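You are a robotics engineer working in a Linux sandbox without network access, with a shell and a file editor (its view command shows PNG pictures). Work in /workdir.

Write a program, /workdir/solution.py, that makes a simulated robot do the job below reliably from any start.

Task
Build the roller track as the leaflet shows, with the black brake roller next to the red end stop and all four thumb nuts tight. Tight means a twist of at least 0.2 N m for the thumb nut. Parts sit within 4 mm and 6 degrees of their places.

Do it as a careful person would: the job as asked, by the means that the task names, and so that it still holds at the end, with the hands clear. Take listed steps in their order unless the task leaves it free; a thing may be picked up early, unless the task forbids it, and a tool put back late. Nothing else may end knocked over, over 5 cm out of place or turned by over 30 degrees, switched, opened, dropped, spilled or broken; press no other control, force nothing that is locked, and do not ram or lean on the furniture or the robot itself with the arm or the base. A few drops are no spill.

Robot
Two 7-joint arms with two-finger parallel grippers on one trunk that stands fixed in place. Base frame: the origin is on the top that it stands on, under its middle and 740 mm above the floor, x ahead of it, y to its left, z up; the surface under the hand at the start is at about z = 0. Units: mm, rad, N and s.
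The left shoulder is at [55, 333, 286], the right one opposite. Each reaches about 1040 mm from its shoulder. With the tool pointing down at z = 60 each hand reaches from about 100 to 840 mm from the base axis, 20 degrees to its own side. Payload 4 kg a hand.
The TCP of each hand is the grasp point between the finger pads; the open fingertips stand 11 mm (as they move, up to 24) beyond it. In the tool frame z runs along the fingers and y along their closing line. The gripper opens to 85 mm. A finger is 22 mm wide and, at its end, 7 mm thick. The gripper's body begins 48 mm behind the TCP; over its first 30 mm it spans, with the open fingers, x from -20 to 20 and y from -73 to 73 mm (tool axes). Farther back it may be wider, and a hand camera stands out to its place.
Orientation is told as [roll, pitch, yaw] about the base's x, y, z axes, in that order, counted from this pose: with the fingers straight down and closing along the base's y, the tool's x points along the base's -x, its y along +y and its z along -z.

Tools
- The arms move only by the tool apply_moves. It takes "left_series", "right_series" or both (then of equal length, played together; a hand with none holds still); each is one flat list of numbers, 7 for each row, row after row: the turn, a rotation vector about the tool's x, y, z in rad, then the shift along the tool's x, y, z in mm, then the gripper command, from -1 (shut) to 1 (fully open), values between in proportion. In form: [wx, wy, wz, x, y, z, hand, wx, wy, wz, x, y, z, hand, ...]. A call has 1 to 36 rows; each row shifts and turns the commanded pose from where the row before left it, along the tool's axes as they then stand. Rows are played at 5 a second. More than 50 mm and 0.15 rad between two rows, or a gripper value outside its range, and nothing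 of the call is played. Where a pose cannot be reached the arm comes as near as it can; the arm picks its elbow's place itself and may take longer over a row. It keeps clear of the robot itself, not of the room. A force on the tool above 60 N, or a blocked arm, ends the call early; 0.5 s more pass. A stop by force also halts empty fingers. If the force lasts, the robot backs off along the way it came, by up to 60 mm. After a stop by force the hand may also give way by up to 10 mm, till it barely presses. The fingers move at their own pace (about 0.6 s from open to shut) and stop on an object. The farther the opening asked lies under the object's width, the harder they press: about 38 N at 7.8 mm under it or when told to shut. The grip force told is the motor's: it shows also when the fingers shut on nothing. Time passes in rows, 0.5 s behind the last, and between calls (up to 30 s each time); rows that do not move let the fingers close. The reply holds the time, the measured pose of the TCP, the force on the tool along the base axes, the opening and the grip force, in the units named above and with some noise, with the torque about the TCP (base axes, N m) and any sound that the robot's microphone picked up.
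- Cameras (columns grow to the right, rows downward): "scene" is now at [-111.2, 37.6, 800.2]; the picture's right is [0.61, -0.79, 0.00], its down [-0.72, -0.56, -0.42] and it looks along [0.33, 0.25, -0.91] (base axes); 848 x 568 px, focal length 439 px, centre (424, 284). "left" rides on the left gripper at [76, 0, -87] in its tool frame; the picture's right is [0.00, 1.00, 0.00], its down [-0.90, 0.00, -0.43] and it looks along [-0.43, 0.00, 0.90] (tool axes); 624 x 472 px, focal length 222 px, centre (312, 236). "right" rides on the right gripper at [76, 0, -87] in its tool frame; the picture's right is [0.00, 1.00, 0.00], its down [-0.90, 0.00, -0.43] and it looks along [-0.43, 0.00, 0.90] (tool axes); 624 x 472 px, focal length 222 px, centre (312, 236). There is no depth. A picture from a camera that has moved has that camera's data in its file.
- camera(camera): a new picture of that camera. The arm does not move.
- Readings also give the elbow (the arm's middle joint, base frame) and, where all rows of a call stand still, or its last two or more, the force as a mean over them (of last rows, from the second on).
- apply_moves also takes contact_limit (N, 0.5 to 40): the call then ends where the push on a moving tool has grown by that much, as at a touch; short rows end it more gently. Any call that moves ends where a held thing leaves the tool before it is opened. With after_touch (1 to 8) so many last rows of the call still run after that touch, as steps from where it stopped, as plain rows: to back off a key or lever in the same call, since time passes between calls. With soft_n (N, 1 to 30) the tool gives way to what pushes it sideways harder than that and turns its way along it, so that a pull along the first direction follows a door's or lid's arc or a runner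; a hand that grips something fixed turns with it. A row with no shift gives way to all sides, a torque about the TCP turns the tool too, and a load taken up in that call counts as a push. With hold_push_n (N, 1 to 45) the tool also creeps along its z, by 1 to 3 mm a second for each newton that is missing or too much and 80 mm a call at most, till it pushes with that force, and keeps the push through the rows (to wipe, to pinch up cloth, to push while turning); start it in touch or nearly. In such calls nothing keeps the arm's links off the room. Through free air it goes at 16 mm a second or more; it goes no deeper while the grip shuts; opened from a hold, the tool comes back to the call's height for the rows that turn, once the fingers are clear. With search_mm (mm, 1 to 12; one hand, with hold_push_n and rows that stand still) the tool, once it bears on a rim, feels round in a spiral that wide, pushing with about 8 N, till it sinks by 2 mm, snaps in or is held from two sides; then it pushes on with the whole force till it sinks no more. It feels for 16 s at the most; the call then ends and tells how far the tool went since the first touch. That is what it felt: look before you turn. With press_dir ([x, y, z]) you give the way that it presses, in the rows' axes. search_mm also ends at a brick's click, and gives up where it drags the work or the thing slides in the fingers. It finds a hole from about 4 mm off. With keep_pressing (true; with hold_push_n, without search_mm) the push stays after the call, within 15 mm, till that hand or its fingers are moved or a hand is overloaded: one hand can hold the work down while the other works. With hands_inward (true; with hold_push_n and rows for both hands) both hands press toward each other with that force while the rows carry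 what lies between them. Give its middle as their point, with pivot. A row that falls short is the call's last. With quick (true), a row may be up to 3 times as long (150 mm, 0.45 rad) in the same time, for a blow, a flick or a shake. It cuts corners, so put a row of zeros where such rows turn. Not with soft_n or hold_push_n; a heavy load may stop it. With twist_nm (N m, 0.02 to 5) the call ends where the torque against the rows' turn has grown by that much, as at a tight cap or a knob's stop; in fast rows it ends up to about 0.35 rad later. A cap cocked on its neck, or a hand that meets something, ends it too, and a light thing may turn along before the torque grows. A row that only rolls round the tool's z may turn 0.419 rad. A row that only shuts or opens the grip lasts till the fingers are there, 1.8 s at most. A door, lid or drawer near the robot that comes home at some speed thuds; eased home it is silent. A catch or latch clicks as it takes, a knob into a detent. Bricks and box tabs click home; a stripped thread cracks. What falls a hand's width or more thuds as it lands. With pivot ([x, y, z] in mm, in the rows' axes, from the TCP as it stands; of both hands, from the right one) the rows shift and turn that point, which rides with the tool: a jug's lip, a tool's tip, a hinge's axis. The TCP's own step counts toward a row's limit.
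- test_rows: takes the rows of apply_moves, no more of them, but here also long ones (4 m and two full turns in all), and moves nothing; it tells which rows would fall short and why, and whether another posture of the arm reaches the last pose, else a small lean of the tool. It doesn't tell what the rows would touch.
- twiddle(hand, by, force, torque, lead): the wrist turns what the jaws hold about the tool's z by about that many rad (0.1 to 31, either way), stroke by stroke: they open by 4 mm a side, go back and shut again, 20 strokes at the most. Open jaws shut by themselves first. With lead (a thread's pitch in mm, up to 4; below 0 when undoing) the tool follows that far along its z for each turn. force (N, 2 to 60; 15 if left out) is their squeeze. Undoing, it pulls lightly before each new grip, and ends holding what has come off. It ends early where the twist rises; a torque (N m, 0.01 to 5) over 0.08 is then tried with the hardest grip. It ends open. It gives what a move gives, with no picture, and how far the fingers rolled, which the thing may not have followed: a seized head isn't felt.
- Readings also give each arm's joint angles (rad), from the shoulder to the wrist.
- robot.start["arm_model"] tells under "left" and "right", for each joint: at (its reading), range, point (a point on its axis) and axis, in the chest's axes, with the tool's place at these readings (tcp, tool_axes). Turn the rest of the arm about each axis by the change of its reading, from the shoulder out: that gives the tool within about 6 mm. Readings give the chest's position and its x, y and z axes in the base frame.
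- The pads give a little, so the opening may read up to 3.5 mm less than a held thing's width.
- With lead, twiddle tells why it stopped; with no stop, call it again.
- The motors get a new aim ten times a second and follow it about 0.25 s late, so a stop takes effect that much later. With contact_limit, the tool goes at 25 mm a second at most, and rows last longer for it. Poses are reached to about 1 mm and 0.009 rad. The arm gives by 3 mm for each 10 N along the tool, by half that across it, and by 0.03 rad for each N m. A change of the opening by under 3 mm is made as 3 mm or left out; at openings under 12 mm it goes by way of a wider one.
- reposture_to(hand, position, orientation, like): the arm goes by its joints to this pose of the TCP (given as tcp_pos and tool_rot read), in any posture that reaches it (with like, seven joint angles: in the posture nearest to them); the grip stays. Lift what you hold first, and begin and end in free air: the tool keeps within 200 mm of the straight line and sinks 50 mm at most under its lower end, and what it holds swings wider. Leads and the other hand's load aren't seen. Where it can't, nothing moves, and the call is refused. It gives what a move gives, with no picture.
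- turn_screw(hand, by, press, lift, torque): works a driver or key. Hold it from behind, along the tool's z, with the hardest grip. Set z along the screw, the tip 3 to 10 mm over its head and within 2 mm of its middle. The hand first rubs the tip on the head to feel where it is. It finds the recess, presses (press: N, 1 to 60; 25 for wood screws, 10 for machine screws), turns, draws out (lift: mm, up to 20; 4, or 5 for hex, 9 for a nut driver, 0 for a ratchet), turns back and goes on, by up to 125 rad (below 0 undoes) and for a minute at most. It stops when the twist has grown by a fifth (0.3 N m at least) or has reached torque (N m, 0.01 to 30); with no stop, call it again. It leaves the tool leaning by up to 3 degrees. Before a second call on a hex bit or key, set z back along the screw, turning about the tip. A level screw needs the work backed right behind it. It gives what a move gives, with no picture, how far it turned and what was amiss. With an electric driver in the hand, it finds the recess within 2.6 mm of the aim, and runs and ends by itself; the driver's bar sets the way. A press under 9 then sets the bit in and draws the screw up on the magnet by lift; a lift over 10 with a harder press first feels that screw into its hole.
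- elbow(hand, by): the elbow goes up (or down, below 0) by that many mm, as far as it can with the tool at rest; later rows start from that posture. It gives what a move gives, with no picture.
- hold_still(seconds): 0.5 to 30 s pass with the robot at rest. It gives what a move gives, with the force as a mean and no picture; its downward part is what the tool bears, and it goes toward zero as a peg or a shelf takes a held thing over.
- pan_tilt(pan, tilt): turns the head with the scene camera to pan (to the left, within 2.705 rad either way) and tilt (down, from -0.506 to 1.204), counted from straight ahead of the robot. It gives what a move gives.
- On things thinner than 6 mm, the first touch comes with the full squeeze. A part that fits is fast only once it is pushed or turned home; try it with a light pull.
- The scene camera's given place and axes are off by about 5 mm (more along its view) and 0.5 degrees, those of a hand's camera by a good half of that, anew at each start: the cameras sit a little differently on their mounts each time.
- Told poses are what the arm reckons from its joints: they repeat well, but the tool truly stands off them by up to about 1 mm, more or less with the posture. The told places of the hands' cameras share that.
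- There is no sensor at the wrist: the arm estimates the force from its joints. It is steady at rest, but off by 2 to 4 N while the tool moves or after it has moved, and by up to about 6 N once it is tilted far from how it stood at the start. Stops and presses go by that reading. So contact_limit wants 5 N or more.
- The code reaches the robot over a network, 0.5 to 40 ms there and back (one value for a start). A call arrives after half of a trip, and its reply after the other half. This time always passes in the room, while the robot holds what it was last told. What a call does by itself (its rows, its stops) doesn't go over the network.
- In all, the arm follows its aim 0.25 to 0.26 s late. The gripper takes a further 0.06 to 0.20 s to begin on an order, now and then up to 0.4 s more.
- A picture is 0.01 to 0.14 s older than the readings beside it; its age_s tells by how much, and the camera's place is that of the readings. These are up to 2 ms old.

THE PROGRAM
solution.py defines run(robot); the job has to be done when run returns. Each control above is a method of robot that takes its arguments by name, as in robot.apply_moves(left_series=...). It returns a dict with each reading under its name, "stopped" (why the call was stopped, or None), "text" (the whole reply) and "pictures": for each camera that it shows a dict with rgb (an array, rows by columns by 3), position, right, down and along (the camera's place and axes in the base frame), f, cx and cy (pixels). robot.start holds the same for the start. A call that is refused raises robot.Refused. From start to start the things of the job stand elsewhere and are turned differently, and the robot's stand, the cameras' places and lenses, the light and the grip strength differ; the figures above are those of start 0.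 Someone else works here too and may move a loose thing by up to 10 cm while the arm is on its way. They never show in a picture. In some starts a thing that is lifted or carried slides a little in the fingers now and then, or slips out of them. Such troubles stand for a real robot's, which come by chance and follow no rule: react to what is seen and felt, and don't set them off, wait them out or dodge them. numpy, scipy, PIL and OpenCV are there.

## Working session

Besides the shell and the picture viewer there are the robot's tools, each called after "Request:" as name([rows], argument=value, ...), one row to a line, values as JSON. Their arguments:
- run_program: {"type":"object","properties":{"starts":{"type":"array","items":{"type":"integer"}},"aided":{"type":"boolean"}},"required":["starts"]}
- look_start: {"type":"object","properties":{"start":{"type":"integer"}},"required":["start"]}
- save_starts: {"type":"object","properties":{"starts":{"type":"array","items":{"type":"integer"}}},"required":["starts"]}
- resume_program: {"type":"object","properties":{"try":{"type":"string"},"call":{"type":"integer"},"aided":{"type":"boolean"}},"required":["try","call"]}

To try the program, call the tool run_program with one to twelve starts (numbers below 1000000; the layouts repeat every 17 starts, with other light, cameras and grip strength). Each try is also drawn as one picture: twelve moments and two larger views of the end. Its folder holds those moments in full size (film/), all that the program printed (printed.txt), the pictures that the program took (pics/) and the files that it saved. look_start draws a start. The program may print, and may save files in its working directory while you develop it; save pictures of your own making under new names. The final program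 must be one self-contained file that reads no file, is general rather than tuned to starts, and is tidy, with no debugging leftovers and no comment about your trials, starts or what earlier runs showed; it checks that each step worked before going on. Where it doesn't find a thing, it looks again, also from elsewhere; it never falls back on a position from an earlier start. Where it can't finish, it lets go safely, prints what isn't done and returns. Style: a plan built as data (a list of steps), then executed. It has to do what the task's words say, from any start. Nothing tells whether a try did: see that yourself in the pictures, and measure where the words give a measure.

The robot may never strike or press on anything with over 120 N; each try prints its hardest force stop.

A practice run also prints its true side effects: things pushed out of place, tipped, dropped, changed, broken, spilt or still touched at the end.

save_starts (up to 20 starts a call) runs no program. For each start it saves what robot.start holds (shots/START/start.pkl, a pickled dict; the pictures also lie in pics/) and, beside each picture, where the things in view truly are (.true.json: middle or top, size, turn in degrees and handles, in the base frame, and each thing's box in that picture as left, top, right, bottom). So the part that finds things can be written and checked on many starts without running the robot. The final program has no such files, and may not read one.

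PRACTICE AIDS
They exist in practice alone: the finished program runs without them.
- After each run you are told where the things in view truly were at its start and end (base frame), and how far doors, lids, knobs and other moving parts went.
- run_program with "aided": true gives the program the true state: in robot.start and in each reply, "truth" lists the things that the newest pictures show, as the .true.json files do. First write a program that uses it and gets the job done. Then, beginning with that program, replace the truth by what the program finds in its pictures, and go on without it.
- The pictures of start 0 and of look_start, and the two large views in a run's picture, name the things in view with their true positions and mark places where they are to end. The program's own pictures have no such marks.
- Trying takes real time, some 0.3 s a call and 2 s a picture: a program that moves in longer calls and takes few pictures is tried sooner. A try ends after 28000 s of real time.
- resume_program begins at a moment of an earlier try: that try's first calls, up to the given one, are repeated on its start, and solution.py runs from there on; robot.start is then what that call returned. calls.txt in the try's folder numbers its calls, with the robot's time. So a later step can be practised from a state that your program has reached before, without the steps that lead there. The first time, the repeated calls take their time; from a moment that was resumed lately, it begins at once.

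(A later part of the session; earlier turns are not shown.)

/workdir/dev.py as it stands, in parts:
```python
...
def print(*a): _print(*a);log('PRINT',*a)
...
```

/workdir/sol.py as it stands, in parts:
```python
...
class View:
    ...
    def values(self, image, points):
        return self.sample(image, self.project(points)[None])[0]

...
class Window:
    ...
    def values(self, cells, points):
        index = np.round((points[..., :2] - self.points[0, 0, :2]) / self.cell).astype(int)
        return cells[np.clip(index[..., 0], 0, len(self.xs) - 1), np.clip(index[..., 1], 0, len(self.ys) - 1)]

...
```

```bash
cd /workdir; ls runs/080_start1057; ls -d runs/06[0-9]* | head -40; ls -d src_* ; for d in src_final src_final1 src_final2 src_final3 src_final4; do [ -d $d ] && { echo == $d; diff <(sed -n '/^class Wrench/,/^def loaded_spheres/p' $d/50_arm.py) <(sed -n '/^class Wrench/,/^def loaded_spheres/p' src/50_arm.py); diff <(sed -n '/def tighten/,/def inspect/p' $d/60_job.py) <(sed -n '/def tighten/,/def inspect/p' src/60_job.py); }; done; cat dev.py; cat build.py
```

```text
calls.txt
film
film.png
pics
printed.txt
solution.py
runs/060_start82
runs/060_start83
runs/060_start84
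runs/060_start86
runs/060_start87
runs/060_start89
runs/060_start90
runs/060_start91
runs/062_start92
runs/062_start93
runs/062_start94
runs/062_start95
runs/062_start96
runs/062_start97
runs/062_start98
runs/064_start100
runs/064_start101
runs/064_start170
runs/064_start171
runs/064_start172
runs/064_start173
runs/064_start97
runs/064_start99
runs/065_start1017
runs/065_start1018
runs/065_start1019
runs/065_start1020
runs/065_start1021
runs/065_start1022
runs/065_start1023
runs/065_start1024
runs/066_start1025
runs/066_start1026
runs/066_start1027
runs/066_start1028
runs/066_start1029
runs/066_start1030
runs/066_start1031
runs/066_start1032
runs/067_start1033
src_013
src_016
src_028
src_032
src_037
src_041
src_052
src_063
src_final1
src_final2
src_final3
src_final4
src_final5
== src_final1
14c14
<         nut = self.seated(step, self.views[0])
---
>         nut = self.confirm(step, arm)
30c30,31
<         if self.seated(step, self.release(arm, NUT.opening)) is None or not tight:
---
>         self.release(arm, NUT.opening)
>         if self.confirm(step, arm) is None or not tight:
== src_final2
14c14
<         nut = self.seated(step, self.views[0])
---
>         nut = self.confirm(step, arm)
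30c30,31
<         if self.seated(step, self.release(arm, NUT.opening)) is None or not tight:
---
>         self.release(arm, NUT.opening)
>         if self.confirm(step, arm) is None or not tight:
== src_final3
== src_final4
import pickle as _pk, traceback as _tb, time as _tm
np.set_printoptions(precision=1,suppress=True,linewidth=200)
def p6(T): return np.r_[T[:3,3],1000*turn_vector(T[:3,:3])].round(1)
def p4(T): return None if T is None else np.r_[T[:3,3],np.degrees(heading(T)),np.degrees(np.arcsin(T[2,0]))].round(1)
_LOG=[None]
def log(*a):
    if _LOG[0] is None: _LOG[0]=open('log.txt','w')
    _print(*a,file=_LOG[0],flush=True)
import builtins as _bi
_print=_bi.print
def print(*a): _print(*a);log('PRINT',*a)
class Rec:
    def __init__(s,robot):
        s._r=robot;s.start=robot.start;s.Refused=robot.Refused;s.n=0;s.last=dict(robot.start);s.truth=robot.start.get('truth');s.job=None;s.t=0
    def __getattr__(s,name):
        def f(**k):
            try: r=getattr(s._r,name)(**k)
            except s.Refused as e:
                log('   REFUSED',name,e);raise
            s.n+=1;s.t=r.get('time_s',s.t)
            if r.get('truth'): s.truth=r['truth']
            if name=='camera':
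                d=dict(r['pictures'][k['camera']]);d['st']={a:b for a,b in s.last.items() if a not in('pictures','truth')};d['truth']=r.get('truth');d['cam']=k['camera']
                for a in s.job.arms:
                    if a.name==k['camera']: d['mount']=a.mount;d['load']=a.load and (a.load[0].name,a.load[1])
                d['frame']=s.job.frame
                d.pop('rgb');_pk.dump(d,open(f'c{s.n:04d}.pkl','wb'));log(f'   [{s.n} pic {k["camera"]}]')
            elif name!='test_rows':
                s.last={a:b for a,b in r.items() if a not in('pictures','truth')}
                extra=[l for l in r['text'].split('\n') if not l.startswith(('time_s','left_','right_','chest','head','left joints','right joints'))]
                h='left' if 'left_series' in k else 'right' if 'right_series' in k else k.get('hand','left')
                o={a:b for a,b in k.items() if not a.endswith('series')}
                log(f'   [{s.n} {name[:5]} {h[0]} {len(k.get(h+"_series",[]))//7} t={s.t}]',o or '',np.array(r[h+'_tcp_pos']),'w',r[h+'_width'],r[h+'_finger_force'],'F',np.array(r[h+'_contact_force']),'Tz',r[h+'_torque'][2],'q',np.array(r[h+'_joint angles'])[[0,1,2,6]],' | '.join(extra))
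            elif 'fall short' in r['text']: log('   test',r['text'][:300].replace('\n',' | '))
            return r
        return f
def _wrap(cls,name,show):
    f=getattr(cls,name)
    def g(s,*a,**k):
        r=f(s,*a,**k)
        try: m=show(s,r,*a,**k)
        except Exception as e: m='show failed '+repr(e)
        if m: log('  ',name,m)
        return r
    setattr(cls,name,g)
def _kind(p): return f' FALLEN{np.degrees(p.tipped):.0f}' if p.upright else ''
def _near(J,part,T):
    c=[x for x in (J.robot.truth or []) if x['name']==part.name]
    if not c or T is None: return ''
    x=min(c,key=lambda x:np.linalg.norm(np.array(x['centre'])-T[:3,3]))
    dy=(np.degrees(heading(T))-x['yaw']-(90 if part in(ROLLER,BRAKE,STOP) else 0)+90)%180-90
    return f" err {T[:3,3]-x['centre']}"+('' if part is NUT else f' {dy:.1f}')
_wrap(Job,'find',lambda s,r,part,v:f'{part.name} '+'; '.join(f'{x.quality:.2f}{_kind(x.part)} {p4(x.pose)}{_near(s,part,x.pose)}' for x in r)+' .')
_wrap(Job,'choose',lambda s,m,pl,g:('none' if pl else '') if m is None else f'{_kind(m.part)} {m.arm.name} {m.cost:.2f} {p4(m.lying)} lean {-np.arcsin(m.grip[0,2]):.1f} off {m.grip[0,3]:.0f} relay {m.relay} sweep {m.sweep}')
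_ml=Job.measure_load
def _m(s,arm,v,*a):
    part,hold=arm.load;_ml(arm,v,*a);r=arm.load[1];log('   measure_load',p6(r@TOOL4),'change',p6(inverse(hold)@r)[[0,2,4]],_near(s,part,v.tool@r));return r
Job.measure_load=_m
_wrap(Job,'seat_in',lambda s,r,v,st,h:f'{p6(inverse(s.frame@flat_pose(*st.seat))@r)}')
_wrap(Job,'seated',lambda s,r,st,v:f'{st.text} '+('NONE'+_near(s,st.part,s.frame@flat_pose(*st.seat)) if r is None else f'{p6(inverse(s.frame@flat_pose(*st.seat))@r)}'+_near(s,st.part,r)))
_wrap(Job,'calibrate',lambda s,r,st:f'{p4(s.frame)} '+' '.join(str(p6(inverse(MOUNT)@a.mount)) for a in s.arms)+' leaflet '+str(p4(s.room.leaflet)))
_wrap(Job,'survey',lambda s,r,st:f'{p4(s.frame)} wall {p4(s.room.wall)} leaflet '+str(p4(s.room.leaflet)))
TOOL4=pose([0,0,0],TOOL_DOWN)
_wrap(Wrench,'turn',lambda s,r,a:f'stroke {r:.1f} lean {s.lean}')
_wrap(Wrench,'meets_resistance',lambda s,r:f'{r}')
_co=Job.carry_out
def _c(s,step):
    s.robot.job=s;i=PLAN.index(step)
    log(f'== {i} {step.text} call {s.robot.n} t={s.robot.t} cpu={_tm.process_time():.0f}')
    _pk.dump(dict(frame=s.frame,room=s.room.__dict__,fitted={PLAN.index(k):v for k,v in s.fitted.items()},arm=s.arm and s.arm.name,
        arms=[dict(mount=a.mount,parked=a.parked,opening=a.opening,aim=a.aim) for a in s.arms],call=s.robot.n),open(f's{i:02d}.pkl','wb'))
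    return _co(s,step)
Job.carry_out=_c
_run=run
def run(robot):
    r=Rec(robot)
    try: _run(r)
    except Exception:
        log(_tb.format_exc());_print(_tb.format_exc()[-600:])
    log('END',r.n,r.t,'MB',__import__('resource').getrusage(0).ru_maxrss//1024)
import glob,sys
t=''.join(open(f).read() for f in sorted(glob.glob('src/*.py'))).rstrip()+'\n'
open('sol.py','w').write(t)
if len(sys.argv)>1:
    open('solution.py','w').write(t+''.join('\n\n'+open(f).read() for f in sys.argv[1:] if f!='final'))
```

```bash
cd /workdir; for r in 079_start1053 080_start1057 079_start1056; do echo == $r; cat runs/$r/printed.txt; head -3 runs/$r/calls.txt | cut -c1-250; ls runs/$r/pics | wc -l; done; cat mont.py; cat fv.py | head -50
```

```text
== 079_start1053
fit the end stop: stopped in row 7 (right hand): the held thing left the tool; the commanded pose is now the measured one
fit guide rail 1: the fingers did not get the guide rail
The track is built.
1 5.2 s apply_moves
2 7.4 s apply_moves
3 7.4 s camera
160
== 080_start1057
fit guide rail 1: the fingers did not get the guide rail
The track is built.
1 5.3 s apply_moves
2 7.2 s apply_moves
3 7.2 s camera
154
== 079_start1056
fit thumb nut 2: the fingers did not get the thumb nut
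The track is built.
1 4.8 s apply_moves
2 6.8 s apply_moves
3 6.8 s camera
160
import sys,cv2,numpy as np
def mont(files,out,cols,scale=1.0,labels=None):
    ims=[]
    for i,f in enumerate(files):
        im=cv2.imread(f) if isinstance(f,str) else f.copy()
        if scale!=1: im=cv2.resize(im,None,fx=scale,fy=scale,interpolation=cv2.INTER_AREA if scale<1 else cv2.INTER_CUBIC)
        l=labels[i] if labels else (f[-28:] if isinstance(f,str) else str(i))
        cv2.putText(im,l,(4,16),0,0.5,(0,255,255),1)
        ims.append(im)
    h=max(i.shape[0] for i in ims);w=max(i.shape[1] for i in ims)
    rows=(len(ims)+cols-1)//cols
    M=np.zeros((h*rows,w*cols,3),np.uint8)
    for k,im in enumerate(ims):
        M[k//cols*h:k//cols*h+im.shape[0],k%cols*w:k%cols*w+im.shape[1]]=im
    cv2.imwrite(out,M)
if __name__=='__main__':
    mont(sys.argv[4:],sys.argv[1],int(sys.argv[2]),float(sys.argv[3]))
"""offline views of a final (unrecorded) run"""
from dv import *
def PIC(run,n,h='*'):
    f=glob.glob(f'{run}/pics/{n:03d}_{h}.png')[0];h=f[:-4].split('_')[-1]
    c=json.load(open(f[:-4]+'.json'));c['rgb']=cv2.imread(f)[...,::-1];return h,c
def FV(run,n,width=36,mounts=None,h='*'):
    h,c=PIC(run,n,h)
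    if h=='scene': return View(c)
    R=Rotation.from_matrix(np.stack([c[k] for k in('right','down','along')],1)).as_matrix()
    T=pose(c['position'],R)@inverse(MOUNT)
    return View(c,T[:3,3],width,mounts[h] if mounts else MOUNT)
def FJOB(run):
    n=int(run.split('start')[1])%17
    class R: start=L(f'shots/{n}/start.pkl')
    J=Job(R);J.survey(None)
    ns=sorted(int(os.path.basename(f).split('_')[0]) for f in glob.glob(run+'/pics/*.png'))[3:11]
    views={h:[FV(run,k,85) for k in ns if PIC(run,k)[0]==h] for h in HANDS};J.mounts={}
    frame,doubt=J.frame,20.
    for arm in sorted(J.arms,key=lambda arm:np.linalg.norm(arm.shoulder-frame[:3,3])):
        e,m,sh=max([calibrate(views[arm.name],frame@flat_pose(s,0,0),doubt) for s in((0,-9,9,-18,18) if doubt>1 else(0,))],key=lambda r:r[2])
        J.mounts[arm.name]=arm.mount=MOUNT@e;frame,doubt=levelled(m),.7
    J.frame=frame;return J
def upto(J,k): J.fitted={s:J.frame@flat_pose(*s.seat) for s in PLAN[:k] if s.action=='fit'}
def verbose_seated(J,step,view):
    part=step.part
    hidden=J.built({RAIL:(*ROLLERS,STOP,NUT),NUT:()}.get(part,(RAIL,)))
    seat=raised(J.frame@flat_pose(*step.seat),-min(J.turned[step.seat],THREAD)/(2*np.pi)) if part is NUT else J.seat_in(view,step,[])
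    rock=0.04 if view.beside else 0.004
    a,s=fit(view,part.model,seat,[1,0.7,2,0.001,rock,0.003],(4,3,2),hidden)
    b,o=fit(view,part.model,seat,[3,2,3,0.001,rock if part in(RAIL,NUT) else .04,0.02],hidden=hidden)
    return f'{s:.2f} {p6(inverse(seat)@a)} fill {filling(view,part,a,hidden):.2f} | {o:.2f} {p6(inverse(seat)@b)} -> {J.seated(step,view) is not None}'
```

```bash
cd /workdir; for r in 079_start1053 080_start1057; do echo == $r; awk '{printf "%s:%s:%s ", $1,$2,substr($4,1,3)}' runs/$r/calls.txt | cut -c1-2600; echo; ls runs/$r/pics/*.png | xargs -n1 basename | sed 's/.png//' | head -62 | tr '\n' ' '; echo; done
```

```text
== 079_start1053
1:5.2:app 2:7.4:app 3:7.4:cam 4:10.5:app 5:10.5:cam 6:13.7:app 7:13.7:cam 8:16.4:app 9:16.5:cam 10:21.2:app 11:26.1:app 12:26.1:cam 13:29.3:app 14:29.3:cam 15:33.0:app 16:33.1:cam 17:35.4:app 18:35.4:cam 19:38.4:tes 20:41.1:app 21:41.1:cam 22:41.3:tes 23:42.3:app 24:43.5:app 25:45.4:app 26:46.3:app 27:46.3:cam 28:48.9:app 29:48.9:cam 30:49.9:app 31:51.0:app 32:52.1:app 33:54.1:app 34:55.9:app 35:57.2:app 36:57.2:cam 37:57.5:tes 38:59.2:app 39:59.2:cam 40:59.4:tes 41:60.5:app 42:62.4:app 43:63.5:app 44:63.5:cam 45:66.5:app 46:66.5:cam 47:67.5:app 48:69.5:app 49:70.8:app 50:72.1:app 51:72.1:cam 52:72.5:tes 53:74.8:app 54:74.8:cam 55:75.0:tes 56:76.0:app 57:77.2:app 58:79.3:app 59:80.7:app 60:81.7:app 61:82.6:app 62:82.6:cam 63:86.3:app 64:86.4:cam 65:87.4:app 66:88.5:app 67:90.4:app 68:91.8:app 69:93.1:app 70:93.1:cam 71:93.4:tes 72:96.1:app 73:96.2:cam 74:96.3:tes 75:97.3:app 76:98.5:app 77:100.4:app 78:101.3:app 79:101.3:cam 80:105.7:app 81:105.7:cam 82:106.7:app 83:108.6:app 84:110.0:app 85:111.3:app 86:111.3:cam 87:111.5:tes 88:114.1:app 89:114.1:cam 90:114.2:tes 91:118.2:app 92:118.2:cam 93:118.4:tes 94:119.5:app 95:120.6:app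 96:122.5:app 97:123.6:app 98:123.7:cam 99:128.2:app 100:128.2:cam 101:129.2:app 102:130.4:app 103:132.3:app 104:133.8:app 105:135.1:app 106:135.2:cam 107:135.8:cam 108:142.4:app 109:142.4:tes 110:147.9:app 111:148.0:cam 112:148.2:tes 113:148.9:app 114:150.8:app 115:151.9:app 116:151.9:cam 117:154.0:app 118:155.1:app 119:156.0:app 120:156.0:cam 121:156.6:tes 122:157.7:app 123:157.7:cam 124:159.1:app 125:159.1:cam 126:160.4:app 127:160.9:tes 128:161.6:app 129:163.7:app 130:164.8:app 131:164.8:cam 132:168.5:app 133:168.5:cam 134:169.5:app 135:170.6:app 136:171.7:app 137:173.7:app 138:174.6:app 139:175.8:app 140:175.9:cam 141:176.4:tes 142:178.3:app 143:178.4:cam 144:178.8:tes 145:179.7:app 146:181.6:app 147:182.7:app 148:183.9:app 149:185.2:app 150:185.2:cam 151:190.8:app 152:190.8:cam 153:195.9:app 154:195.9:tes 155:202.4:app 156:202.4:cam 157:203.8:app 158:203.8:cam 159:205.1:app 160:206.1:tes 161:207.0:app 162:208.9:app 163:210.0:app 164:210.0:cam 165:214.1:app 166:214.1:cam 167:215.1:app 168:216.2:app 169:217.5:app 170:219.4:app 171:222.3:app 172:223.7:app 173:224.6:app 174:224.6:cam 175:225.9:app 176:225.9:cam 177:227.4:app 178:234.3:app 179:234.3:tes 180:237.4:app 181:237.5:cam 182:238.8:app 183:238.8:cam 184:240.2:app 185:240.9:tes 186:241.8:app 187:243.7:app 188:244.7:app 189:244.7:cam 190:248.9:app 191:248.9:cam 192:249.9:app 193:251.0:app 194:252.2:app 195:253.3:app 196:255.4:app 197:256.8:app 198:259.7:app 199:261.0:app 2

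000_left 000_right 000_scene 004_right 007_right 009_right 012_right 016_left 018_left 021_left 023_left 027_left 034_left 037_left 045_left 049_left 054_left 057_left 063_left 066_left 076_left 078_left 085_left 089_left 096_left 098_left 104_left 108_left 111_left 118_left 121_left 128_left 129_scene 134_right 139_right 144_right 147_right 149_right 156_right 158_right 166_right 169_right 177_right 179_right 184_left 186_left 193_left 195_left 204_left 206_left 212_right 214_right 220_right 223_right 233_right 236_right 240_right 245_right 248_right 255_right 305_right 308_right 
== 080_start1057
1:5.3:app 2:7.2:app 3:7.2:cam 4:10.2:app 5:10.2:cam 6:13.3:app 7:13.3:cam 8:15.6:app 9:15.6:cam 10:20.9:app 11:25.2:app 12:25.2:cam 13:28.4:app 14:28.4:cam 15:31.5:app 16:31.5:cam 17:34.1:app 18:34.1:cam 19:37.9:tes 20:40.5:app 21:40.5:cam 22:40.7:tes 23:41.8:app 24:43.7:app 25:44.8:app 26:44.8:cam 27:47.4:app 28:47.4:cam 29:48.5:app 30:49.6:app 31:51.5:app 32:52.8:app 33:54.1:app 34:54.1:cam 35:54.4:tes 36:56.0:app 37:56.1:cam 38:56.3:tes 39:57.3:app 40:58.4:app 41:59.5:app 42:61.4:app 43:62.3:app 44:62.3:cam 45:65.3:app 46:65.3:cam 47:66.3:app 48:67.5:app 49:68.6:app 50:70.5:app 51:71.8:app 52:73.1:app 53:73.1:cam 54:73.5:tes 55:75.8:app 56:75.8:cam 57:76.2:tes 58:77.3:app 59:78.4:app 60:80.5:app 61:81.8:app 62:82.7:app 63:83.8:app 64:83.8:cam 65:87.4:app 66:87.4:cam 67:88.6:app 68:89.7:app 69:90.8:app 70:91.9:app 71:93.8:app 72:95.5:app 73:96.8:app 74:96.8:cam 75:97.3:tes 76:100.0:app 77:100.0:cam 78:100.2:tes 79:101.3:app 80:103.2:app 81:104.3:app 82:104.3:cam 83:108.3:app 84:108.3:cam 85:109.3:app 86:111.2:app 87:112.5:app 88:113.8:app 89:113.8:cam 90:114.1:tes 91:116.6:app 92:116.6:cam 93:116.8:tes 94:118.1:app 95:120.0:app 96:120.9:app 97:120.9:cam 98:124.9:app 99:124.9:cam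 100:125.9:app 101:127.0:app 102:128.1:app 103:130.0:app 104:131.8:app 105:133.1:app 106:133.1:cam 107:133.9:cam 108:134.4:tes 109:136.8:app 110:136.8:cam 111:143.4:app 112:143.4:tes 113:149.1:app 114:149.8:app 115:151.9:app 116:153.0:app 117:153.0:cam 118:156.4:app 119:156.4:cam 120:157.4:app 121:158.5:app 122:159.6:app 123:161.5:app 124:162.8:app 125:163.9:app 126:163.9:cam 127:164.4:tes 128:167.5:app 129:167.5:cam 130:167.9:tes 131:168.8:app 132:170.7:app 133:171.8:app 134:172.9:app 135:174.2:app 136:174.2:cam 137:177.8:app 138:177.8:cam 139:178.6:tes 140:182.1:app 141:182.1:cam 142:183.4:app 143:183.4:cam 144:184.7:app 145:185.3:tes 146:186.2:app 147:187.3:app 148:189.2:app 149:190.1:app 150:190.1:cam 151:192.5:app 152:192.5:cam 153:193.5:app 154:194.6:app 155:196.5:app 156:199.4:app 157:200.9:app 158:201.8:app 159:201.8:cam 160:203.9:app 161:203.9:cam 162:205.9:app 163:215.0:app 164:215.0:tes 165:220.9:app 166:220.9:cam 167:223.0:app 168:223.0:cam 169:225.0:app 170:225.7:tes 171:226.6:app 172:228.5:app 173:230.4:app 174:230.4:cam 175:234.8:app 176:234.8:cam 177:235.9:app 178:237.0:app 179:239.3:app 180:242.2:app 181:243.5:app 182:244.4:app 183:244.4:cam 184:245.9:app 185:245.9:cam 186:247.2:app 187:248.4:tes 188:252.1:app 189:252.1:cam 190:252.2:tes 191:253.1:app 192:254.7:app 193:255.8:app 194:255.8:cam 195:261.7:app 196:261.7:cam 197:262.5:app 198:263.6:app 199:264.9:app 

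000_left 000_right 000_scene 004_right 006_right 009_right 011_right 015_left 018_left 020_left 023_left 027_left 032_left 035_left 042_left 045_left 053_left 056_left 064_left 068_left 077_left 080_left 089_left 093_left 098_left 101_left 106_left 110_left 116_left 118_left 126_left 127_scene 130_left 139_right 141_right 149_right 152_right 160_right 162_right 166_right 168_right 175_right 178_right 185_right 188_right 194_left 196_left 203_left 205_left 213_left 215_left 220_left 225_left 227_left 234_left 237_right 289_right 292_right 299_right 301_right 306_right 358_right 
```

```bash
cd /workdir; a=runs/079_start1053/pics; b=runs/080_start1057/pics; python3 mont.py /tmp/m.png 3 0.7 $a/169_right.png $a/177_right.png $a/179_right.png $b/149_right.png $b/152_right.png $b/160_right.png $b/162_right.png $b/166_right.png $b/175_right.png
```

```text
(no output)
```

View /tmp/m.png

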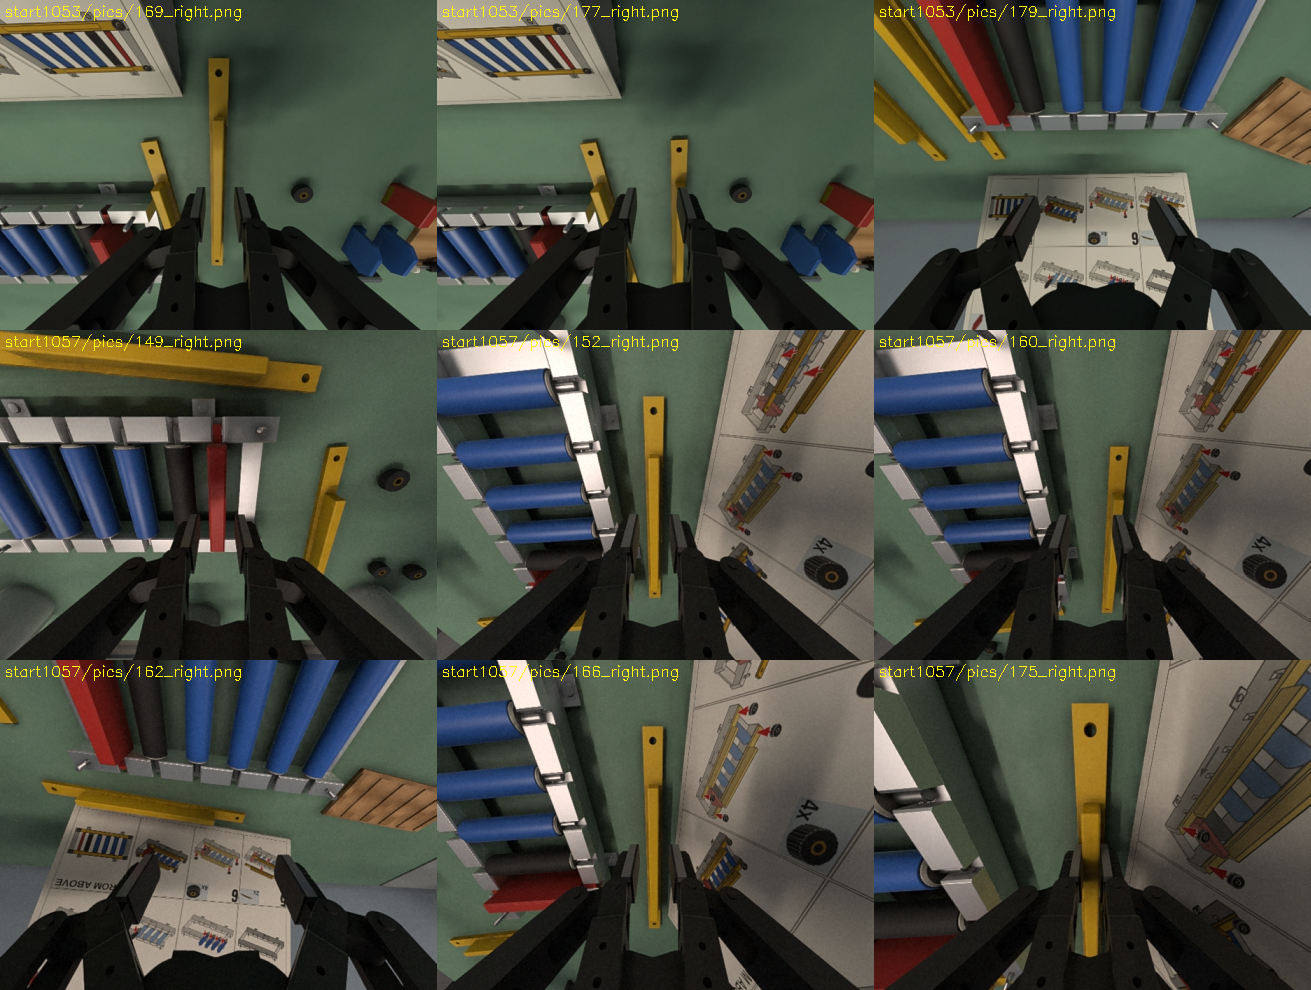

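Request:
run_program(starts=[1065,1066,1067,1068], aided=true)

```text
start 1065: the program ran to its end; ended at 818 s after 494 calls; force stops 0; side effects: none; picture: runs/081_start1065/film.png
truly, at the start (base frame, mm): track roller middle [382.0, 506.0, 22.0], turned 80.0 degrees; track roller middle [375.0, 463.0, 22.0], turned 80.0 degrees; track roller middle [360.0, 378.0, 22.0], turned 80.0 degrees; track roller middle [353.0, 336.0, 22.0], turned 80.0 degrees; brake roller middle [368.0, 426.0, 22.0], turned 80.0 degrees; end stop middle [393.0, -277.0, 26.0], turned -87.0 degrees; guide rail middle [345.0, -145.0, 16.0], turned -5.0 degrees; guide rail middle [379.0, -211.0, 16.0], turned 2.0 degrees; thumb nut middle [63.0, -101.0, 8.0], turned -158.0 degrees; thumb nut middle [71.0, -208.0, 8.0], turned -167.0 degrees; thumb nut middle [157.0, -234.0, 8.0], turned 104.0 degrees; thumb nut middle [185.0, -289.0, 8.0], turned -103.0 degrees; leaflet middle [592.0, 201.0, 133.0], turned -88.0 degrees; roller rest middle [368.0, 423.0, 6.0], turned -100.0 degrees; yellow route label middle [266.0, 756.0, 75.0], turned -90.0 degrees; purple route label middle [266.0, 817.0, 75.0], turned -90.0 degrees
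truly, at the end (base frame, mm): track roller middle [305.0, 95.0, 30.0], turned 90.0 degrees; track roller middle [305.0, 45.0, 30.0], turned 90.0 degrees; track roller middle [305.0, 146.0, 30.0], turned 90.0 degrees; track roller middle [306.0, 196.0, 30.0], turned 90.0 degrees; brake roller middle [304.0, -5.0, 30.0], turned 90.0 degrees; end stop middle [305.0, -45.0, 40.0], turned -90.0 degrees; guide rail middle [236.0, 70.0, 56.0], turned -90.0 degrees; guide rail middle [372.0, 71.0, 56.0], turned 90.0 degrees; thumb nut middle [237.0, 222.0, 56.0], turned 152.0 degrees; thumb nut middle [373.0, 222.0, 56.0], turned 33.0 degrees; thumb nut middle [237.0, -82.0, 56.0], turned 33.0 degrees; thumb nut middle [373.0, -82.0, 56.0], turned -105.0 degrees; yellow route label middle [266.0, 756.0, 75.0], turned -90.0 degrees; purple route label middle [266.0, 817.0, 75.0], turned -90.0 degrees; print head middle [305.0, -605.0, 19.0], turned -90.0 degrees; narrow label roll middle [405.0, -605.0, 37.0], turned 0.0 degrees
The track is built.

start 1066: the program ran to its end; ended at 967 s after 528 calls; force stops 0; side effects: none; picture: runs/081_start1066/film.png
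truly, at the start (base frame, mm): track roller middle [262.0, 946.0, 22.0], turned 110.0 degrees; track roller middle [277.0, 906.0, 22.0], turned 110.0 degrees; track roller middle [307.0, 825.0, 22.0], turned 110.0 degrees; track roller middle [321.0, 785.0, 22.0], turned 110.0 degrees; brake roller middle [290.0, 871.0, 22.0], turned 110.0 degrees; end stop middle [407.0, 172.0, 26.0], turned 156.0 degrees; guide rail middle [438.0, 514.0, 16.0], turned -96.0 degrees; guide rail middle [383.0, 312.0, 16.0], turned 0.0 degrees; thumb nut middle [40.0, 183.0, 8.0], turned 7.0 degrees; thumb nut middle [191.0, 99.0, 8.0], turned -12.0 degrees; thumb nut middle [200.0, 194.0, 8.0], turned 81.0 degrees; thumb nut middle [247.0, 257.0, 8.0], turned 62.0 degrees; network card middle [380.0, 0.0, 26.0], turned -90.0 degrees; roll guide middle [285.0, 25.0, 27.0], turned -90.0 degrees; roll guide middle [285.0, -25.0, 27.0], turned -90.0 degrees; narrow label roll middle [405.0, -155.0, 37.0], turned 0.0 degrees
truly, at the end (base frame, mm): track roller middle [304.0, 546.0, 30.0], turned 90.0 degrees; track roller middle [304.0, 496.0, 30.0], turned 90.0 degrees; track roller middle [305.0, 596.0, 30.0], turned 90.0 degrees; track roller middle [305.0, 646.0, 30.0], turned 90.0 degrees; brake roller middle [304.0, 445.0, 30.0], turned 90.0 degrees; end stop middle [305.0, 405.0, 40.0], turned 90.0 degrees; guide rail middle [373.0, 520.0, 56.0], turned -90.0 degrees; guide rail middle [237.0, 521.0, 56.0], turned 90.0 degrees; thumb nut middle [373.0, 368.0, 56.0], turned -69.0 degrees; thumb nut middle [237.0, 368.0, 56.0], turned -80.0 degrees; thumb nut middle [373.0, 672.0, 56.0], turned -20.0 degrees; thumb nut middle [237.0, 672.0, 56.0], turned -109.0 degrees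; battery pack middle [225.0, -630.0, 28.0], turned -90.0 degrees; spare printer cover middle [375.0, -595.0, 32.0], turned -90.0 degrees; bearing clip middle [215.0, -570.0, 9.0], turned -90.0 degrees; bearing clip middle [215.0, -515.0, 9.0], turned -90.0 degrees
fit thumb nut 4: stopped in row 13 (right hand): the held thing left the tool; the commanded pose is now the measured one
The track is built.

start 1067: the program ran to its end; ended at 827 s after 487 calls; force stops 0; side effects: none; picture: runs/081_start1067/film.png
truly, at the start (base frame, mm): track roller middle [296.0, 422.0, 22.0], turned 99.0 degrees; track roller middle [303.0, 380.0, 22.0], turned 99.0 degrees; track roller middle [317.0, 295.0, 22.0], turned 99.0 degrees; track roller middle [324.0, 253.0, 22.0], turned 99.0 degrees; brake roller middle [309.0, 343.0, 22.0], turned 99.0 degrees; end stop middle [410.0, -323.0, 26.0], turned -91.0 degrees; guide rail middle [217.0, -187.0, 16.0], turned -4.0 degrees; guide rail middle [351.0, -252.0, 16.0], turned -2.0 degrees; thumb nut middle [12.0, -216.0, 8.0], turned -61.0 degrees; thumb nut middle [145.0, -283.0, 8.0], turned 163.0 degrees; thumb nut middle [161.0, -351.0, 8.0], turned 99.0 degrees; thumb nut middle [265.0, -345.0, 8.0], turned 106.0 degrees; leaflet middle [559.0, 61.0, 133.0], turned -89.0 degrees; roller rest middle [310.0, 340.0, 6.0], turned -81.0 degrees
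truly, at the end (base frame, mm): track roller middle [255.0, 45.0, 30.0], turned 90.0 degrees; track roller middle [255.0, -4.0, 30.0], turned 90.0 degrees; track roller middle [256.0, 95.0, 30.0], turned 90.0 degrees; track roller middle [255.0, 146.0, 30.0], turned 90.0 degrees; brake roller middle [254.0, -55.0, 30.0], turned 90.0 degrees; end stop middle [255.0, -95.0, 40.0], turned -90.0 degrees; guide rail middle [187.0, 21.0, 56.0], turned 90.0 degrees; guide rail middle [323.0, 20.0, 56.0], turned -90.0 degrees; thumb nut middle [323.0, -132.0, 56.0], turned -80.0 degrees; thumb nut middle [187.0, -132.0, 56.0], turned 103.0 degrees; thumb nut middle [323.0, 172.0, 56.0], turned -51.0 degrees; thumb nut middle [187.0, 172.0, 56.0], turned 26.0 degrees; yellow route label middle [216.0, 706.0, 75.0], turned -90.0 degrees; purple route label middle [216.0, 767.0, 75.0], turned -90.0 degrees; narrow label roll middle [355.0, -655.0, 37.0], turned 0.0 degrees; print head middle [255.0, -655.0, 19.0], turned -90.0 degrees
The track is built.

start 1068: the program ran to its end; ended at 855 s after 508 calls; force stops 0; side effects: none; picture: runs/081_start1068/film.png
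truly, at the start (base frame, mm): track roller middle [117.0, 216.0, 22.0], turned 102.0 degrees; track roller middle [126.0, 174.0, 22.0], turned 102.0 degrees; track roller middle [144.0, 90.0, 22.0], turned 102.0 degrees; track roller middle [153.0, 48.0, 22.0], turned 102.0 degrees; brake roller middle [133.0, 138.0, 22.0], turned 102.0 degrees; end stop middle [653.0, -329.0, 26.0], turned -40.0 degrees; guide rail middle [339.0, -387.0, 16.0], turned 28.0 degrees; guide rail middle [521.0, -323.0, 16.0], turned 45.0 degrees; thumb nut middle [566.0, -449.0, 8.0], turned 157.0 degrees; thumb nut middle [401.0, -558.0, 8.0], turned 169.0 degrees; thumb nut middle [499.0, -440.0, 8.0], turned 15.0 degrees; thumb nut middle [680.0, -424.0, 8.0], turned -176.0 degrees; leaflet middle [523.0, 67.0, 133.0], turned -45.0 degrees; peel bar middle [601.0, -594.0, 14.0], turned -45.0 degrees; roll guide middle [643.0, -523.0, 27.0], turned -45.0 degrees; roll guide middle [679.0, -559.0, 27.0], turned -45.0 degrees
truly, at the end (base frame, mm): track roller middle [326.0, -176.0, 30.0], turned 135.0 degrees; track roller middle [290.0, -141.0, 30.0], turned 135.0 degrees; track roller middle [255.0, -106.0, 30.0], turned 135.0 degrees; track roller middle [219.0, -71.0, 30.0], turned 135.0 degrees; brake roller middle [361.0, -211.0, 30.0], turned 135.0 degrees; end stop middle [389.0, -241.0, 40.0], turned -45.0 degrees; guide rail middle [260.0, -208.0, 56.0], turned -45.0 degrees; guide rail middle [356.0, -110.0, 56.0], turned 135.0 degrees; thumb nut middle [248.0, -4.0, 56.0], turned -170.0 degrees; thumb nut middle [367.0, -315.0, 56.0], turned 134.0 degrees; thumb nut middle [152.0, -100.0, 56.0], turned 25.0 degrees; thumb nut middle [463.0, -219.0, 56.0],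 turned 145.0 degrees
The track is built.
```

```bash
cd /workdir; cmp solution.py solution_final5.py && echo final5; for r in runs/079_* runs/080_*; do cmp $r/solution.py solution.py; done; diff <(sed -n '/^class Wrench/,/^def loaded_spheres/p' src_063/50_arm.py) <(sed -n '/^class Wrench/,/^def loaded_spheres/p' src/50_arm.py) && echo wrench same; grep -n -i "truth\|open(\|pickle\|start [0-9]\|trial\|debug\|TODO" solution.py; sed -n 1,30p solution.py; sed -n '/^class Wrench/,/^def loaded_spheres/p' src/50_arm.py; grep -l "38\.15" *.py *.md *.txt 2>/dev/null | grep -v _res
```

```text
final5
wrench same
"""Build the roller track: rollers, brake roller, end stop, guide rails and thumb nuts.

The frame is found in the pictures and serves to calibrate each hand's camera. Each part is then
measured where it lies, again in the fingers, and once more in its place. Units: mm, rad, N.
"""
from collections import defaultdict, deque
from contextlib import suppress
from dataclasses import dataclass, replace
from functools import cached_property
from itertools import islice, product

import cv2
import numpy as np
from scipy.sparse.csgraph import dijkstra
from scipy.spatial.transform import Rotation

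HANDS = ("left", "right")
UP = np.array([0.0, 0.0, 1.0])
TOOL_DOWN = np.diag([-1.0, 1.0, -1.0])


class Trouble(Exception):
    """A step did not work out."""


# ---------------------------------------------------------------- poses

def turn(vector):
    return cv2.Rodrigues(np.asarray(vector, float))[0]

class Wrench:
    """A hand that turns a nut clockwise, stroke by stroke, within a range of yaws."""

    def __init__(self, arm, centre, lean, low, high):
        self.arm, self.centre, self.lean = arm, centre, lean
        self.low, self.span, self.middle = low, high - low, (low + high) / 2
        self.yaw = np.clip(self.middle + wrap(tool_yaw(arm.aim) - self.middle), low, high)

    def tool(self, yaw):
        return flat_pose(*self.centre, yaw) @ NUT.grip(0, self.lean)

    def roll(self, start, end, fast=True):
        step = 0.4 if fast and not self.lean else 0.14
        return [self.tool(yaw) for yaw in np.linspace(start, end, int(abs(end - start) / step) + 2)]

    def put_on(self, nut):
        self.centre = np.array([*nut[:2, 3], self.centre[2]])
        self.arm.settle(raised(self.tool(self.yaw), 24), 1.0)
        self.arm.reach_down(self.tool(self.yaw)[2, 3])
        self.arm.aim = self.arm.tool

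    def take_hold(self, angle):
        """Open, turn back far enough for a stroke of up to that angle, and shut. Returns where the stroke ends."""
        arm, angle = self.arm, min(angle, self.span)
        start = self.yaw if self.yaw - self.low > min(angle, 1.5) else self.middle + angle / 2
        back = self.roll(self.yaw, start)
        arm.opening = NUT.opening
        arm.follow([arm.aim] + between(arm.aim, back[0]) + back[1:])
        if apart(arm.tool, back[-1]) > 6:
            raise Trouble("the fingers caught on something")
        arm.aim = arm.tool    # letting go shifts the hand a little, so each grip starts from the measured pose
        onto = between(arm.aim, back[-1])
        stopped = arm.play(onto + onto[-1:], [NUT.opening] * len(onto) + [0])
        if stopped or not arm.holds(NUT):
            raise Trouble(stopped or "the fingers did not get the nut")
        arm.opening, self.yaw = 0, start
        return max(self.low, start - angle)

    def turn(self, angle):
        """One stroke of up to that angle. Returns how far the fingers went."""
        end = self.take_hold(angle)
        self.arm.follow(self.roll(self.yaw, end)[1:])
        angle, self.yaw = self.yaw - end, end
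        return angle

    def meets_resistance(self):
        """Whether the nut resists with nearly all the twist that the pads can give. The wrist errs, so strokes vote."""
        stops = misses = 0
        while stops < 3 and misses < 2:
            end = self.take_hold(1.2)
            twist = max(0.2, 0.05 + 0.009 * self.arm.reading("finger_force"))
            stopped = self.arm.play(self.roll(self.yaw, end, fast=False)[1:], twist_nm=twist)
            if stopped and "torque grew" not in stopped:
                raise Trouble(stopped)
            self.yaw = end + wrap(tool_yaw(self.arm.tool) - end)
            stops, misses = stops + bool(stopped), misses + (not stopped)
        return misses < 2


# ---------------------------------------------------------------- ways and grips

def loaded_spheres(part, hold):
```

```bash
cd /workdir; python3 - <<'E'
import pickle,glob
r='runs/064_start100'
f=sorted(glob.glob(r+'/c*.pkl'))[-1]
d=pickle.load(open(f,'rb'))
for x in d['truth']:
    if 'nut' in x['name']: print({k:v for k,v in x.items() if k not in('box',)})
for r in sorted(glob.glob('runs/06[024]_*')):
    nuts={}
    for f in sorted(glob.glob(r+'/c*.pkl'))[-14:]:
        try: t=pickle.load(open(f,'rb')).get('truth') or []
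        except Exception: continue
        for x in t:
            if 'nut' in x['name'] and x['centre'][2]>50: nuts[(round(x['centre'][0]/20),round(x['centre'][1]/20))]={k:v for k,v in x.items() if k not in('box','name','centre','size','yaw')}
    print(r,str(list(nuts.values()))[:330])
E
grep -h -c "meets_resistance True" runs/06[024]_*/log.txt | tr '\n' ' '; grep -h "torque grew" runs/064_start100/log.txt | cut -c1-330 | head -4
```

```text
{'name': 'thumb nut', 'centre': [367.0, -315.0, 56.0], 'size': [27.0, 27.0, 16.0], 'yaw': -88.0, 'tilt': 0, 'foot_top_z': [48.0, 64.0]}
{'name': 'thumb nut', 'centre': [248.0, -4.0, 56.0], 'size': [27.0, 27.0, 16.0], 'yaw': 132.0, 'tilt': 0, 'foot_top_z': [48.0, 64.0]}
{'name': 'thumb nut', 'centre': [152.0, -100.0, 56.0], 'size': [27.0, 27.0, 16.0], 'yaw': 87.0, 'tilt': 0, 'foot_top_z': [48.0, 64.0]}
{'name': 'thumb nut', 'centre': [463.0, -218.0, 56.0], 'size': [27.0, 27.0, 16.0], 'yaw': 166.0, 'tilt': 0, 'foot_top_z': [48.0, 64.0]}
runs/060_start82 [{'tilt': 0, 'foot_top_z': [48.0, 64.0]}, {'tilt': 0, 'foot_top_z': [48.0, 64.0]}, {'tilt': 0, 'foot_top_z': [48.0, 64.0]}, {'tilt': 48, 'foot_top_z': [79.0, 117.0]}, {'tilt': 1, 'foot_top_z': [87.0, 103.0]}, {'tilt': 0, 'foot_top_z': [48.0, 64.0]}]
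runs/060_start83 [{'tilt': 0, 'foot_top_z': [48.0, 64.0]}, {'tilt': 0, 'foot_top_z': [48.0, 64.0]}, {'tilt': 0, 'foot_top_z': [86.0, 103.0]}, {'tilt': 0, 'foot_top_z': [48.0, 64.0]}, {'tilt': 0, 'foot_top_z': [87.0, 104.0]}, {'tilt': 0, 'foot_top_z': [48.0, 64.0]}]
runs/060_start84 [{'tilt': 0, 'foot_top_z': [48.0, 64.0]}, {'tilt': 0, 'foot_top_z': [85.0, 101.0]}, {'tilt': 0, 'foot_top_z': [48.0, 64.0]}, {'tilt': 0, 'foot_top_z': [48.0, 64.0]}, {'tilt': 0, 'foot_top_z': [86.0, 102.0]}, {'tilt': 0, 'foot_top_z': [48.0, 64.0]}]
runs/060_start86 [{'tilt': 0, 'foot_top_z': [48.0, 64.0]}, {'tilt': 0, 'foot_top_z': [48.0, 64.0]}, {'tilt': 1, 'foot_top_z': [87.0, 103.0]}, {'tilt': 0, 'foot_top_z': [48.0, 64.0]}, {'tilt': 0, 'foot_top_z': [86.0, 102.0]}, {'tilt': 0, 'foot_top_z': [48.0, 64.0]}]
runs/060_start87 [{'tilt': 0, 'foot_top_z': [48.0, 64.0]}, {'tilt': 0, 'foot_top_z': [48.0, 64.0]}, {'tilt': 0, 'foot_top_z': [87.0, 103.0]}, {'tilt': 0, 'foot_top_z': [48.0, 64.0]}, {'tilt': 0, 'foot_top_z': [86.0, 103.0]}, {'tilt': 0, 'foot_top_z': [48.0, 64.0]}]
runs/060_start89 [{'tilt': 0, 'foot_top_z': [48.0, 64.0]}, {'tilt': 0, 'foot_top_z': [48.0, 64.0]}, {'tilt': 0, 'foot_top_z': [88.0, 104.0]}, {'tilt': 0, 'foot_top_z': [48.0, 64.0]}, {'tilt': 0, 'foot_top_z': [85.0, 102.0]}, {'tilt': 0, 'foot_top_z': [48.0, 64.0]}]
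runs/060_start90 [{'tilt': 1, 'foot_top_z': [86.0, 102.0]}, {'tilt': 0, 'foot_top_z': [48.0, 64.0]}, {'tilt': 0, 'foot_top_z': [48.0, 64.0]}, {'tilt': 0, 'foot_top_z': [48.0, 64.0]}, {'tilt': 1, 'foot_top_z': [87.0, 104.0]}, {'tilt': 0, 'foot_top_z': [48.0, 64.0]}]
runs/060_start91 [{'tilt': 0, 'foot_top_z': [48.0, 64.0]}, {'tilt': 0, 'foot_top_z': [48.0, 64.0]}, {'tilt': 1, 'foot_top_z': [86.0, 103.0]}, {'tilt': 0, 'foot_top_z': [48.0, 64.0]}, {'tilt': 0, 'foot_top_z': [86.0, 102.0]}, {'tilt': 0, 'foot_top_z': [48.0, 64.0]}]
runs/062_start92 [{'tilt': 0, 'foot_top_z': [48.0, 64.0]}, {'tilt': 0, 'foot_top_z': [48.0, 64.0]}, {'tilt': 1, 'foot_top_z': [86.0, 103.0]}, {'tilt': 0, 'foot_top_z': [48.0, 64.0]}, {'tilt': 0, 'foot_top_z': [86.0, 102.0]}, {'tilt': 0, 'foot_top_z': [48.0, 64.0]}]
runs/062_start93 [{'tilt': 0, 'foot_top_z': [48.0, 64.0]}, {'tilt': 108, 'foot_top_z': [74.0, 110.0]}, {'tilt': 0, 'foot_top_z': [48.0, 64.0]}, {'tilt': 0, 'foot_top_z': [48.0, 64.0]}, {'tilt': 19, 'foot_top_z': [84.0, 110.0]}, {'tilt': 1, 'foot_top_z': [87.0, 104.0]}, {'tilt': 0, 'foot_top_z': [48.0, 64.0]}]
runs/062_start94 [{'tilt': 0, 'foot_top_z': [48.0, 64.0]}, {'tilt': 0, 'foot_top_z': [48.0, 64.0]}, {'tilt': 2, 'foot_top_z': [85.0, 102.0]}, {'tilt': 0, 'foot_top_z': [48.0, 64.0]}, {'tilt': 0, 'foot_top_z': [84.0, 101.0]}, {'tilt': 0, 'foot_top_z': [48.0, 64.0]}]
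runs/062_start95 [{'tilt': 0, 'foot_top_z': [48.0, 64.0]}, {'tilt': 0, 'foot_top_z': [48.0, 64.0]}, {'tilt': 0, 'foot_top_z': [48.0, 64.0]}, {'tilt': 0, 'foot_top_z': [84.0, 100.0]}, {'tilt': 0, 'foot_top_z': [48.0, 64.0]}]
runs/062_start96 [{'tilt': 0, 'foot_top_z': [48.0, 64.0]}, {'tilt': 0, 'foot_top_z': [48.0, 64.0]}, {'tilt': 0, 'foot_top_z': [86.0, 102.0]}, {'tilt': 0, 'foot_top_z': [48.0, 64.0]}, {'tilt': 1, 'foot_top_z': [86.0, 103.0]}, {'tilt': 0, 'foot_top_z': [48.0, 64.0]}]
runs/062_start97 [{'tilt': 0, 'foot_top_z': [48.0, 64.0]}, {'tilt': 0, 'foot_top_z': [48.0, 64.0]}, {'tilt': 0, 'foot_top_z': [48.0, 64.0]}]
runs/062_start98 [{'tilt': 0, 'foot_top_z': [48.0, 64.0]}, {'tilt': 0, 'foot_top_z': [48.0, 64.0]}, {'tilt': 0, 'foot_top_z': [48.0, 64.0]}, {'tilt': 0, 'foot_top_z': [86.0, 102.0]}, {'tilt': 2, 'foot_top_z': [86.0, 103.0]}, {'tilt': 0, 'foot_top_z': [48.0, 64.0]}]
runs/064_start100 [{'tilt': 0, 'foot_top_z': [48.0, 64.0]}, {'tilt': 0, 'foot_top_z': [48.0, 64.0]}, {'tilt': 1, 'foot_top_z': [86.0, 102.0]}, {'tilt': 0, 'foot_top_z': [48.0, 64.0]}, {'tilt': 1, 'foot_top_z': [87.0, 103.0]}, {'tilt': 0, 'foot_top_z': [48.0, 64.0]}]
runs/064_start101 [{'tilt': 0, 'foot_top_z': [48.0, 64.0]}, {'tilt': 0, 'foot_top_z': [48.0, 64.0]}, {'tilt': 1, 'foot_top_z': [86.0, 102.0]}, {'tilt': 0, 'foot_top_z': [48.0, 64.0]}, {'tilt': 0, 'foot_top_z': [85.0, 101.0]}, {'tilt': 0, 'foot_top_z': [48.0, 64.0]}]
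runs/064_start170 [{'tilt': 0, 'foot_top_z': [48.0, 64.0]}, {'tilt': 0, 'foot_top_z': [48.0, 64.0]}, {'tilt': 0, 'foot_top_z': [48.0, 64.0]}, {'tilt': 1, 'foot_top_z': [86.0, 102.0]}, {'tilt': 0, 'foot_top_z': [48.0, 64.0]}]
runs/064_start171 [{'tilt': 0, 'foot_top_z': [48.0, 64.0]}, {'tilt': 0, 'foot_top_z': [48.0, 64.0]}, {'tilt': 1, 'foot_top_z': [88.0, 104.0]}, {'tilt': 0, 'foot_top_z': [48.0, 64.0]}, {'tilt': 1, 'foot_top_z': [86.0, 103.0]}, {'tilt': 0, 'foot_top_z': [48.0, 64.0]}]
runs/064_start172 [{'tilt': 0, 'foot_top_z': [48.0, 64.0]}, {'tilt': 0, 'foot_top_z': [48.0, 64.0]}, {'tilt': 0, 'foot_top_z': [48.0, 64.0]}, {'tilt': 0, 'foot_top_z': [87.0, 103.0]}, {'tilt': 0, 'foot_top_z': [48.0, 64.0]}]
runs/064_start173 [{'tilt': 0, 'foot_top_z': [48.0, 64.0]}, {'tilt': 0, 'foot_top_z': [48.0, 64.0]}, {'tilt': 0, 'foot_top_z': [48.0, 64.0]}, {'tilt': 19, 'foot_top_z': [78.0, 104.0]}, {'tilt': 0, 'foot_top_z': [86.0, 102.0]}, {'tilt': 0, 'foot_top_z': [48.0, 64.0]}]
runs/064_start97 [{'tilt': 0, 'foot_top_z': [48.0, 64.0]}, {'tilt': 0, 'foot_top_z': [48.0, 64.0]}, {'tilt': 1, 'foot_top_z': [86.0, 102.0]}, {'tilt': 0, 'foot_top_z': [48.0, 64.0]}, {'tilt': 1, 'foot_top_z': [96.0, 112.0]}, {'tilt': 0, 'foot_top_z': [48.0, 64.0]}]
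runs/064_start99 [{'tilt': 0, 'foot_top_z': [48.0, 64.0]}, {'tilt': 0, 'foot_top_z': [48.0, 64.0]}, {'tilt': 0, 'foot_top_z': [48.0, 64.0]}, {'tilt': 1, 'foot_top_z': [87.0, 103.0]}, {'tilt': 0, 'foot_top_z': [48.0, 64.0]}]
4 4 4 4 4 4 4 4 4 4 4 4 4 3 4 4 4 4 4 4 4 4 4    [232 apply r 9 t=350.3] {'twist_nm': 0.37309999999999993} [152.5 -99.9  77. ] w 26.9 35.3 F [-1.6 -1.  -0.3] Tz -0.29 q [ 1.   0.4 -0.3 -1.4] stopped in row 2 (right hand): the torque grew by the amount asked; the commanded pose is now the measured one
   [235 apply r 9 t=353.8] {'twist_nm': 0.37039999999999995} [152.2 -99.9  75.7] w 26.9 35.8 F [-1.3  1.4  1.7] Tz -0.39 q [ 1.   0.4 -0.3 -1.4] stopped in row 2 (right hand): the torque grew by the amount asked; the commanded pose is now the measured one
   [238 apply r 9 t=357.5] {'twist_nm': 0.3685999999999999} [153.2 -99.8  76.3] w 26.9 36.1 F [-2.7  1.5  0. ] Tz -0.43 q [ 1.   0.4 -0.2 -1.5] stopped in row 2 (right hand): the torque grew by the amount asked; the commanded pose is now the measured one
   [294 apply r 9 t=488.5] {'twist_nm': 0.37309999999999993} [248.5  -3.   76.8] w 25.2 35.8 F [-2.4 -1.6 -0.2] Tz -0.11 q [ 0.6  0.6 -0.6 -0.5] stopped in row 6 (right hand): the torque grew by the amount asked; the commanded pose is now the measured one
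```

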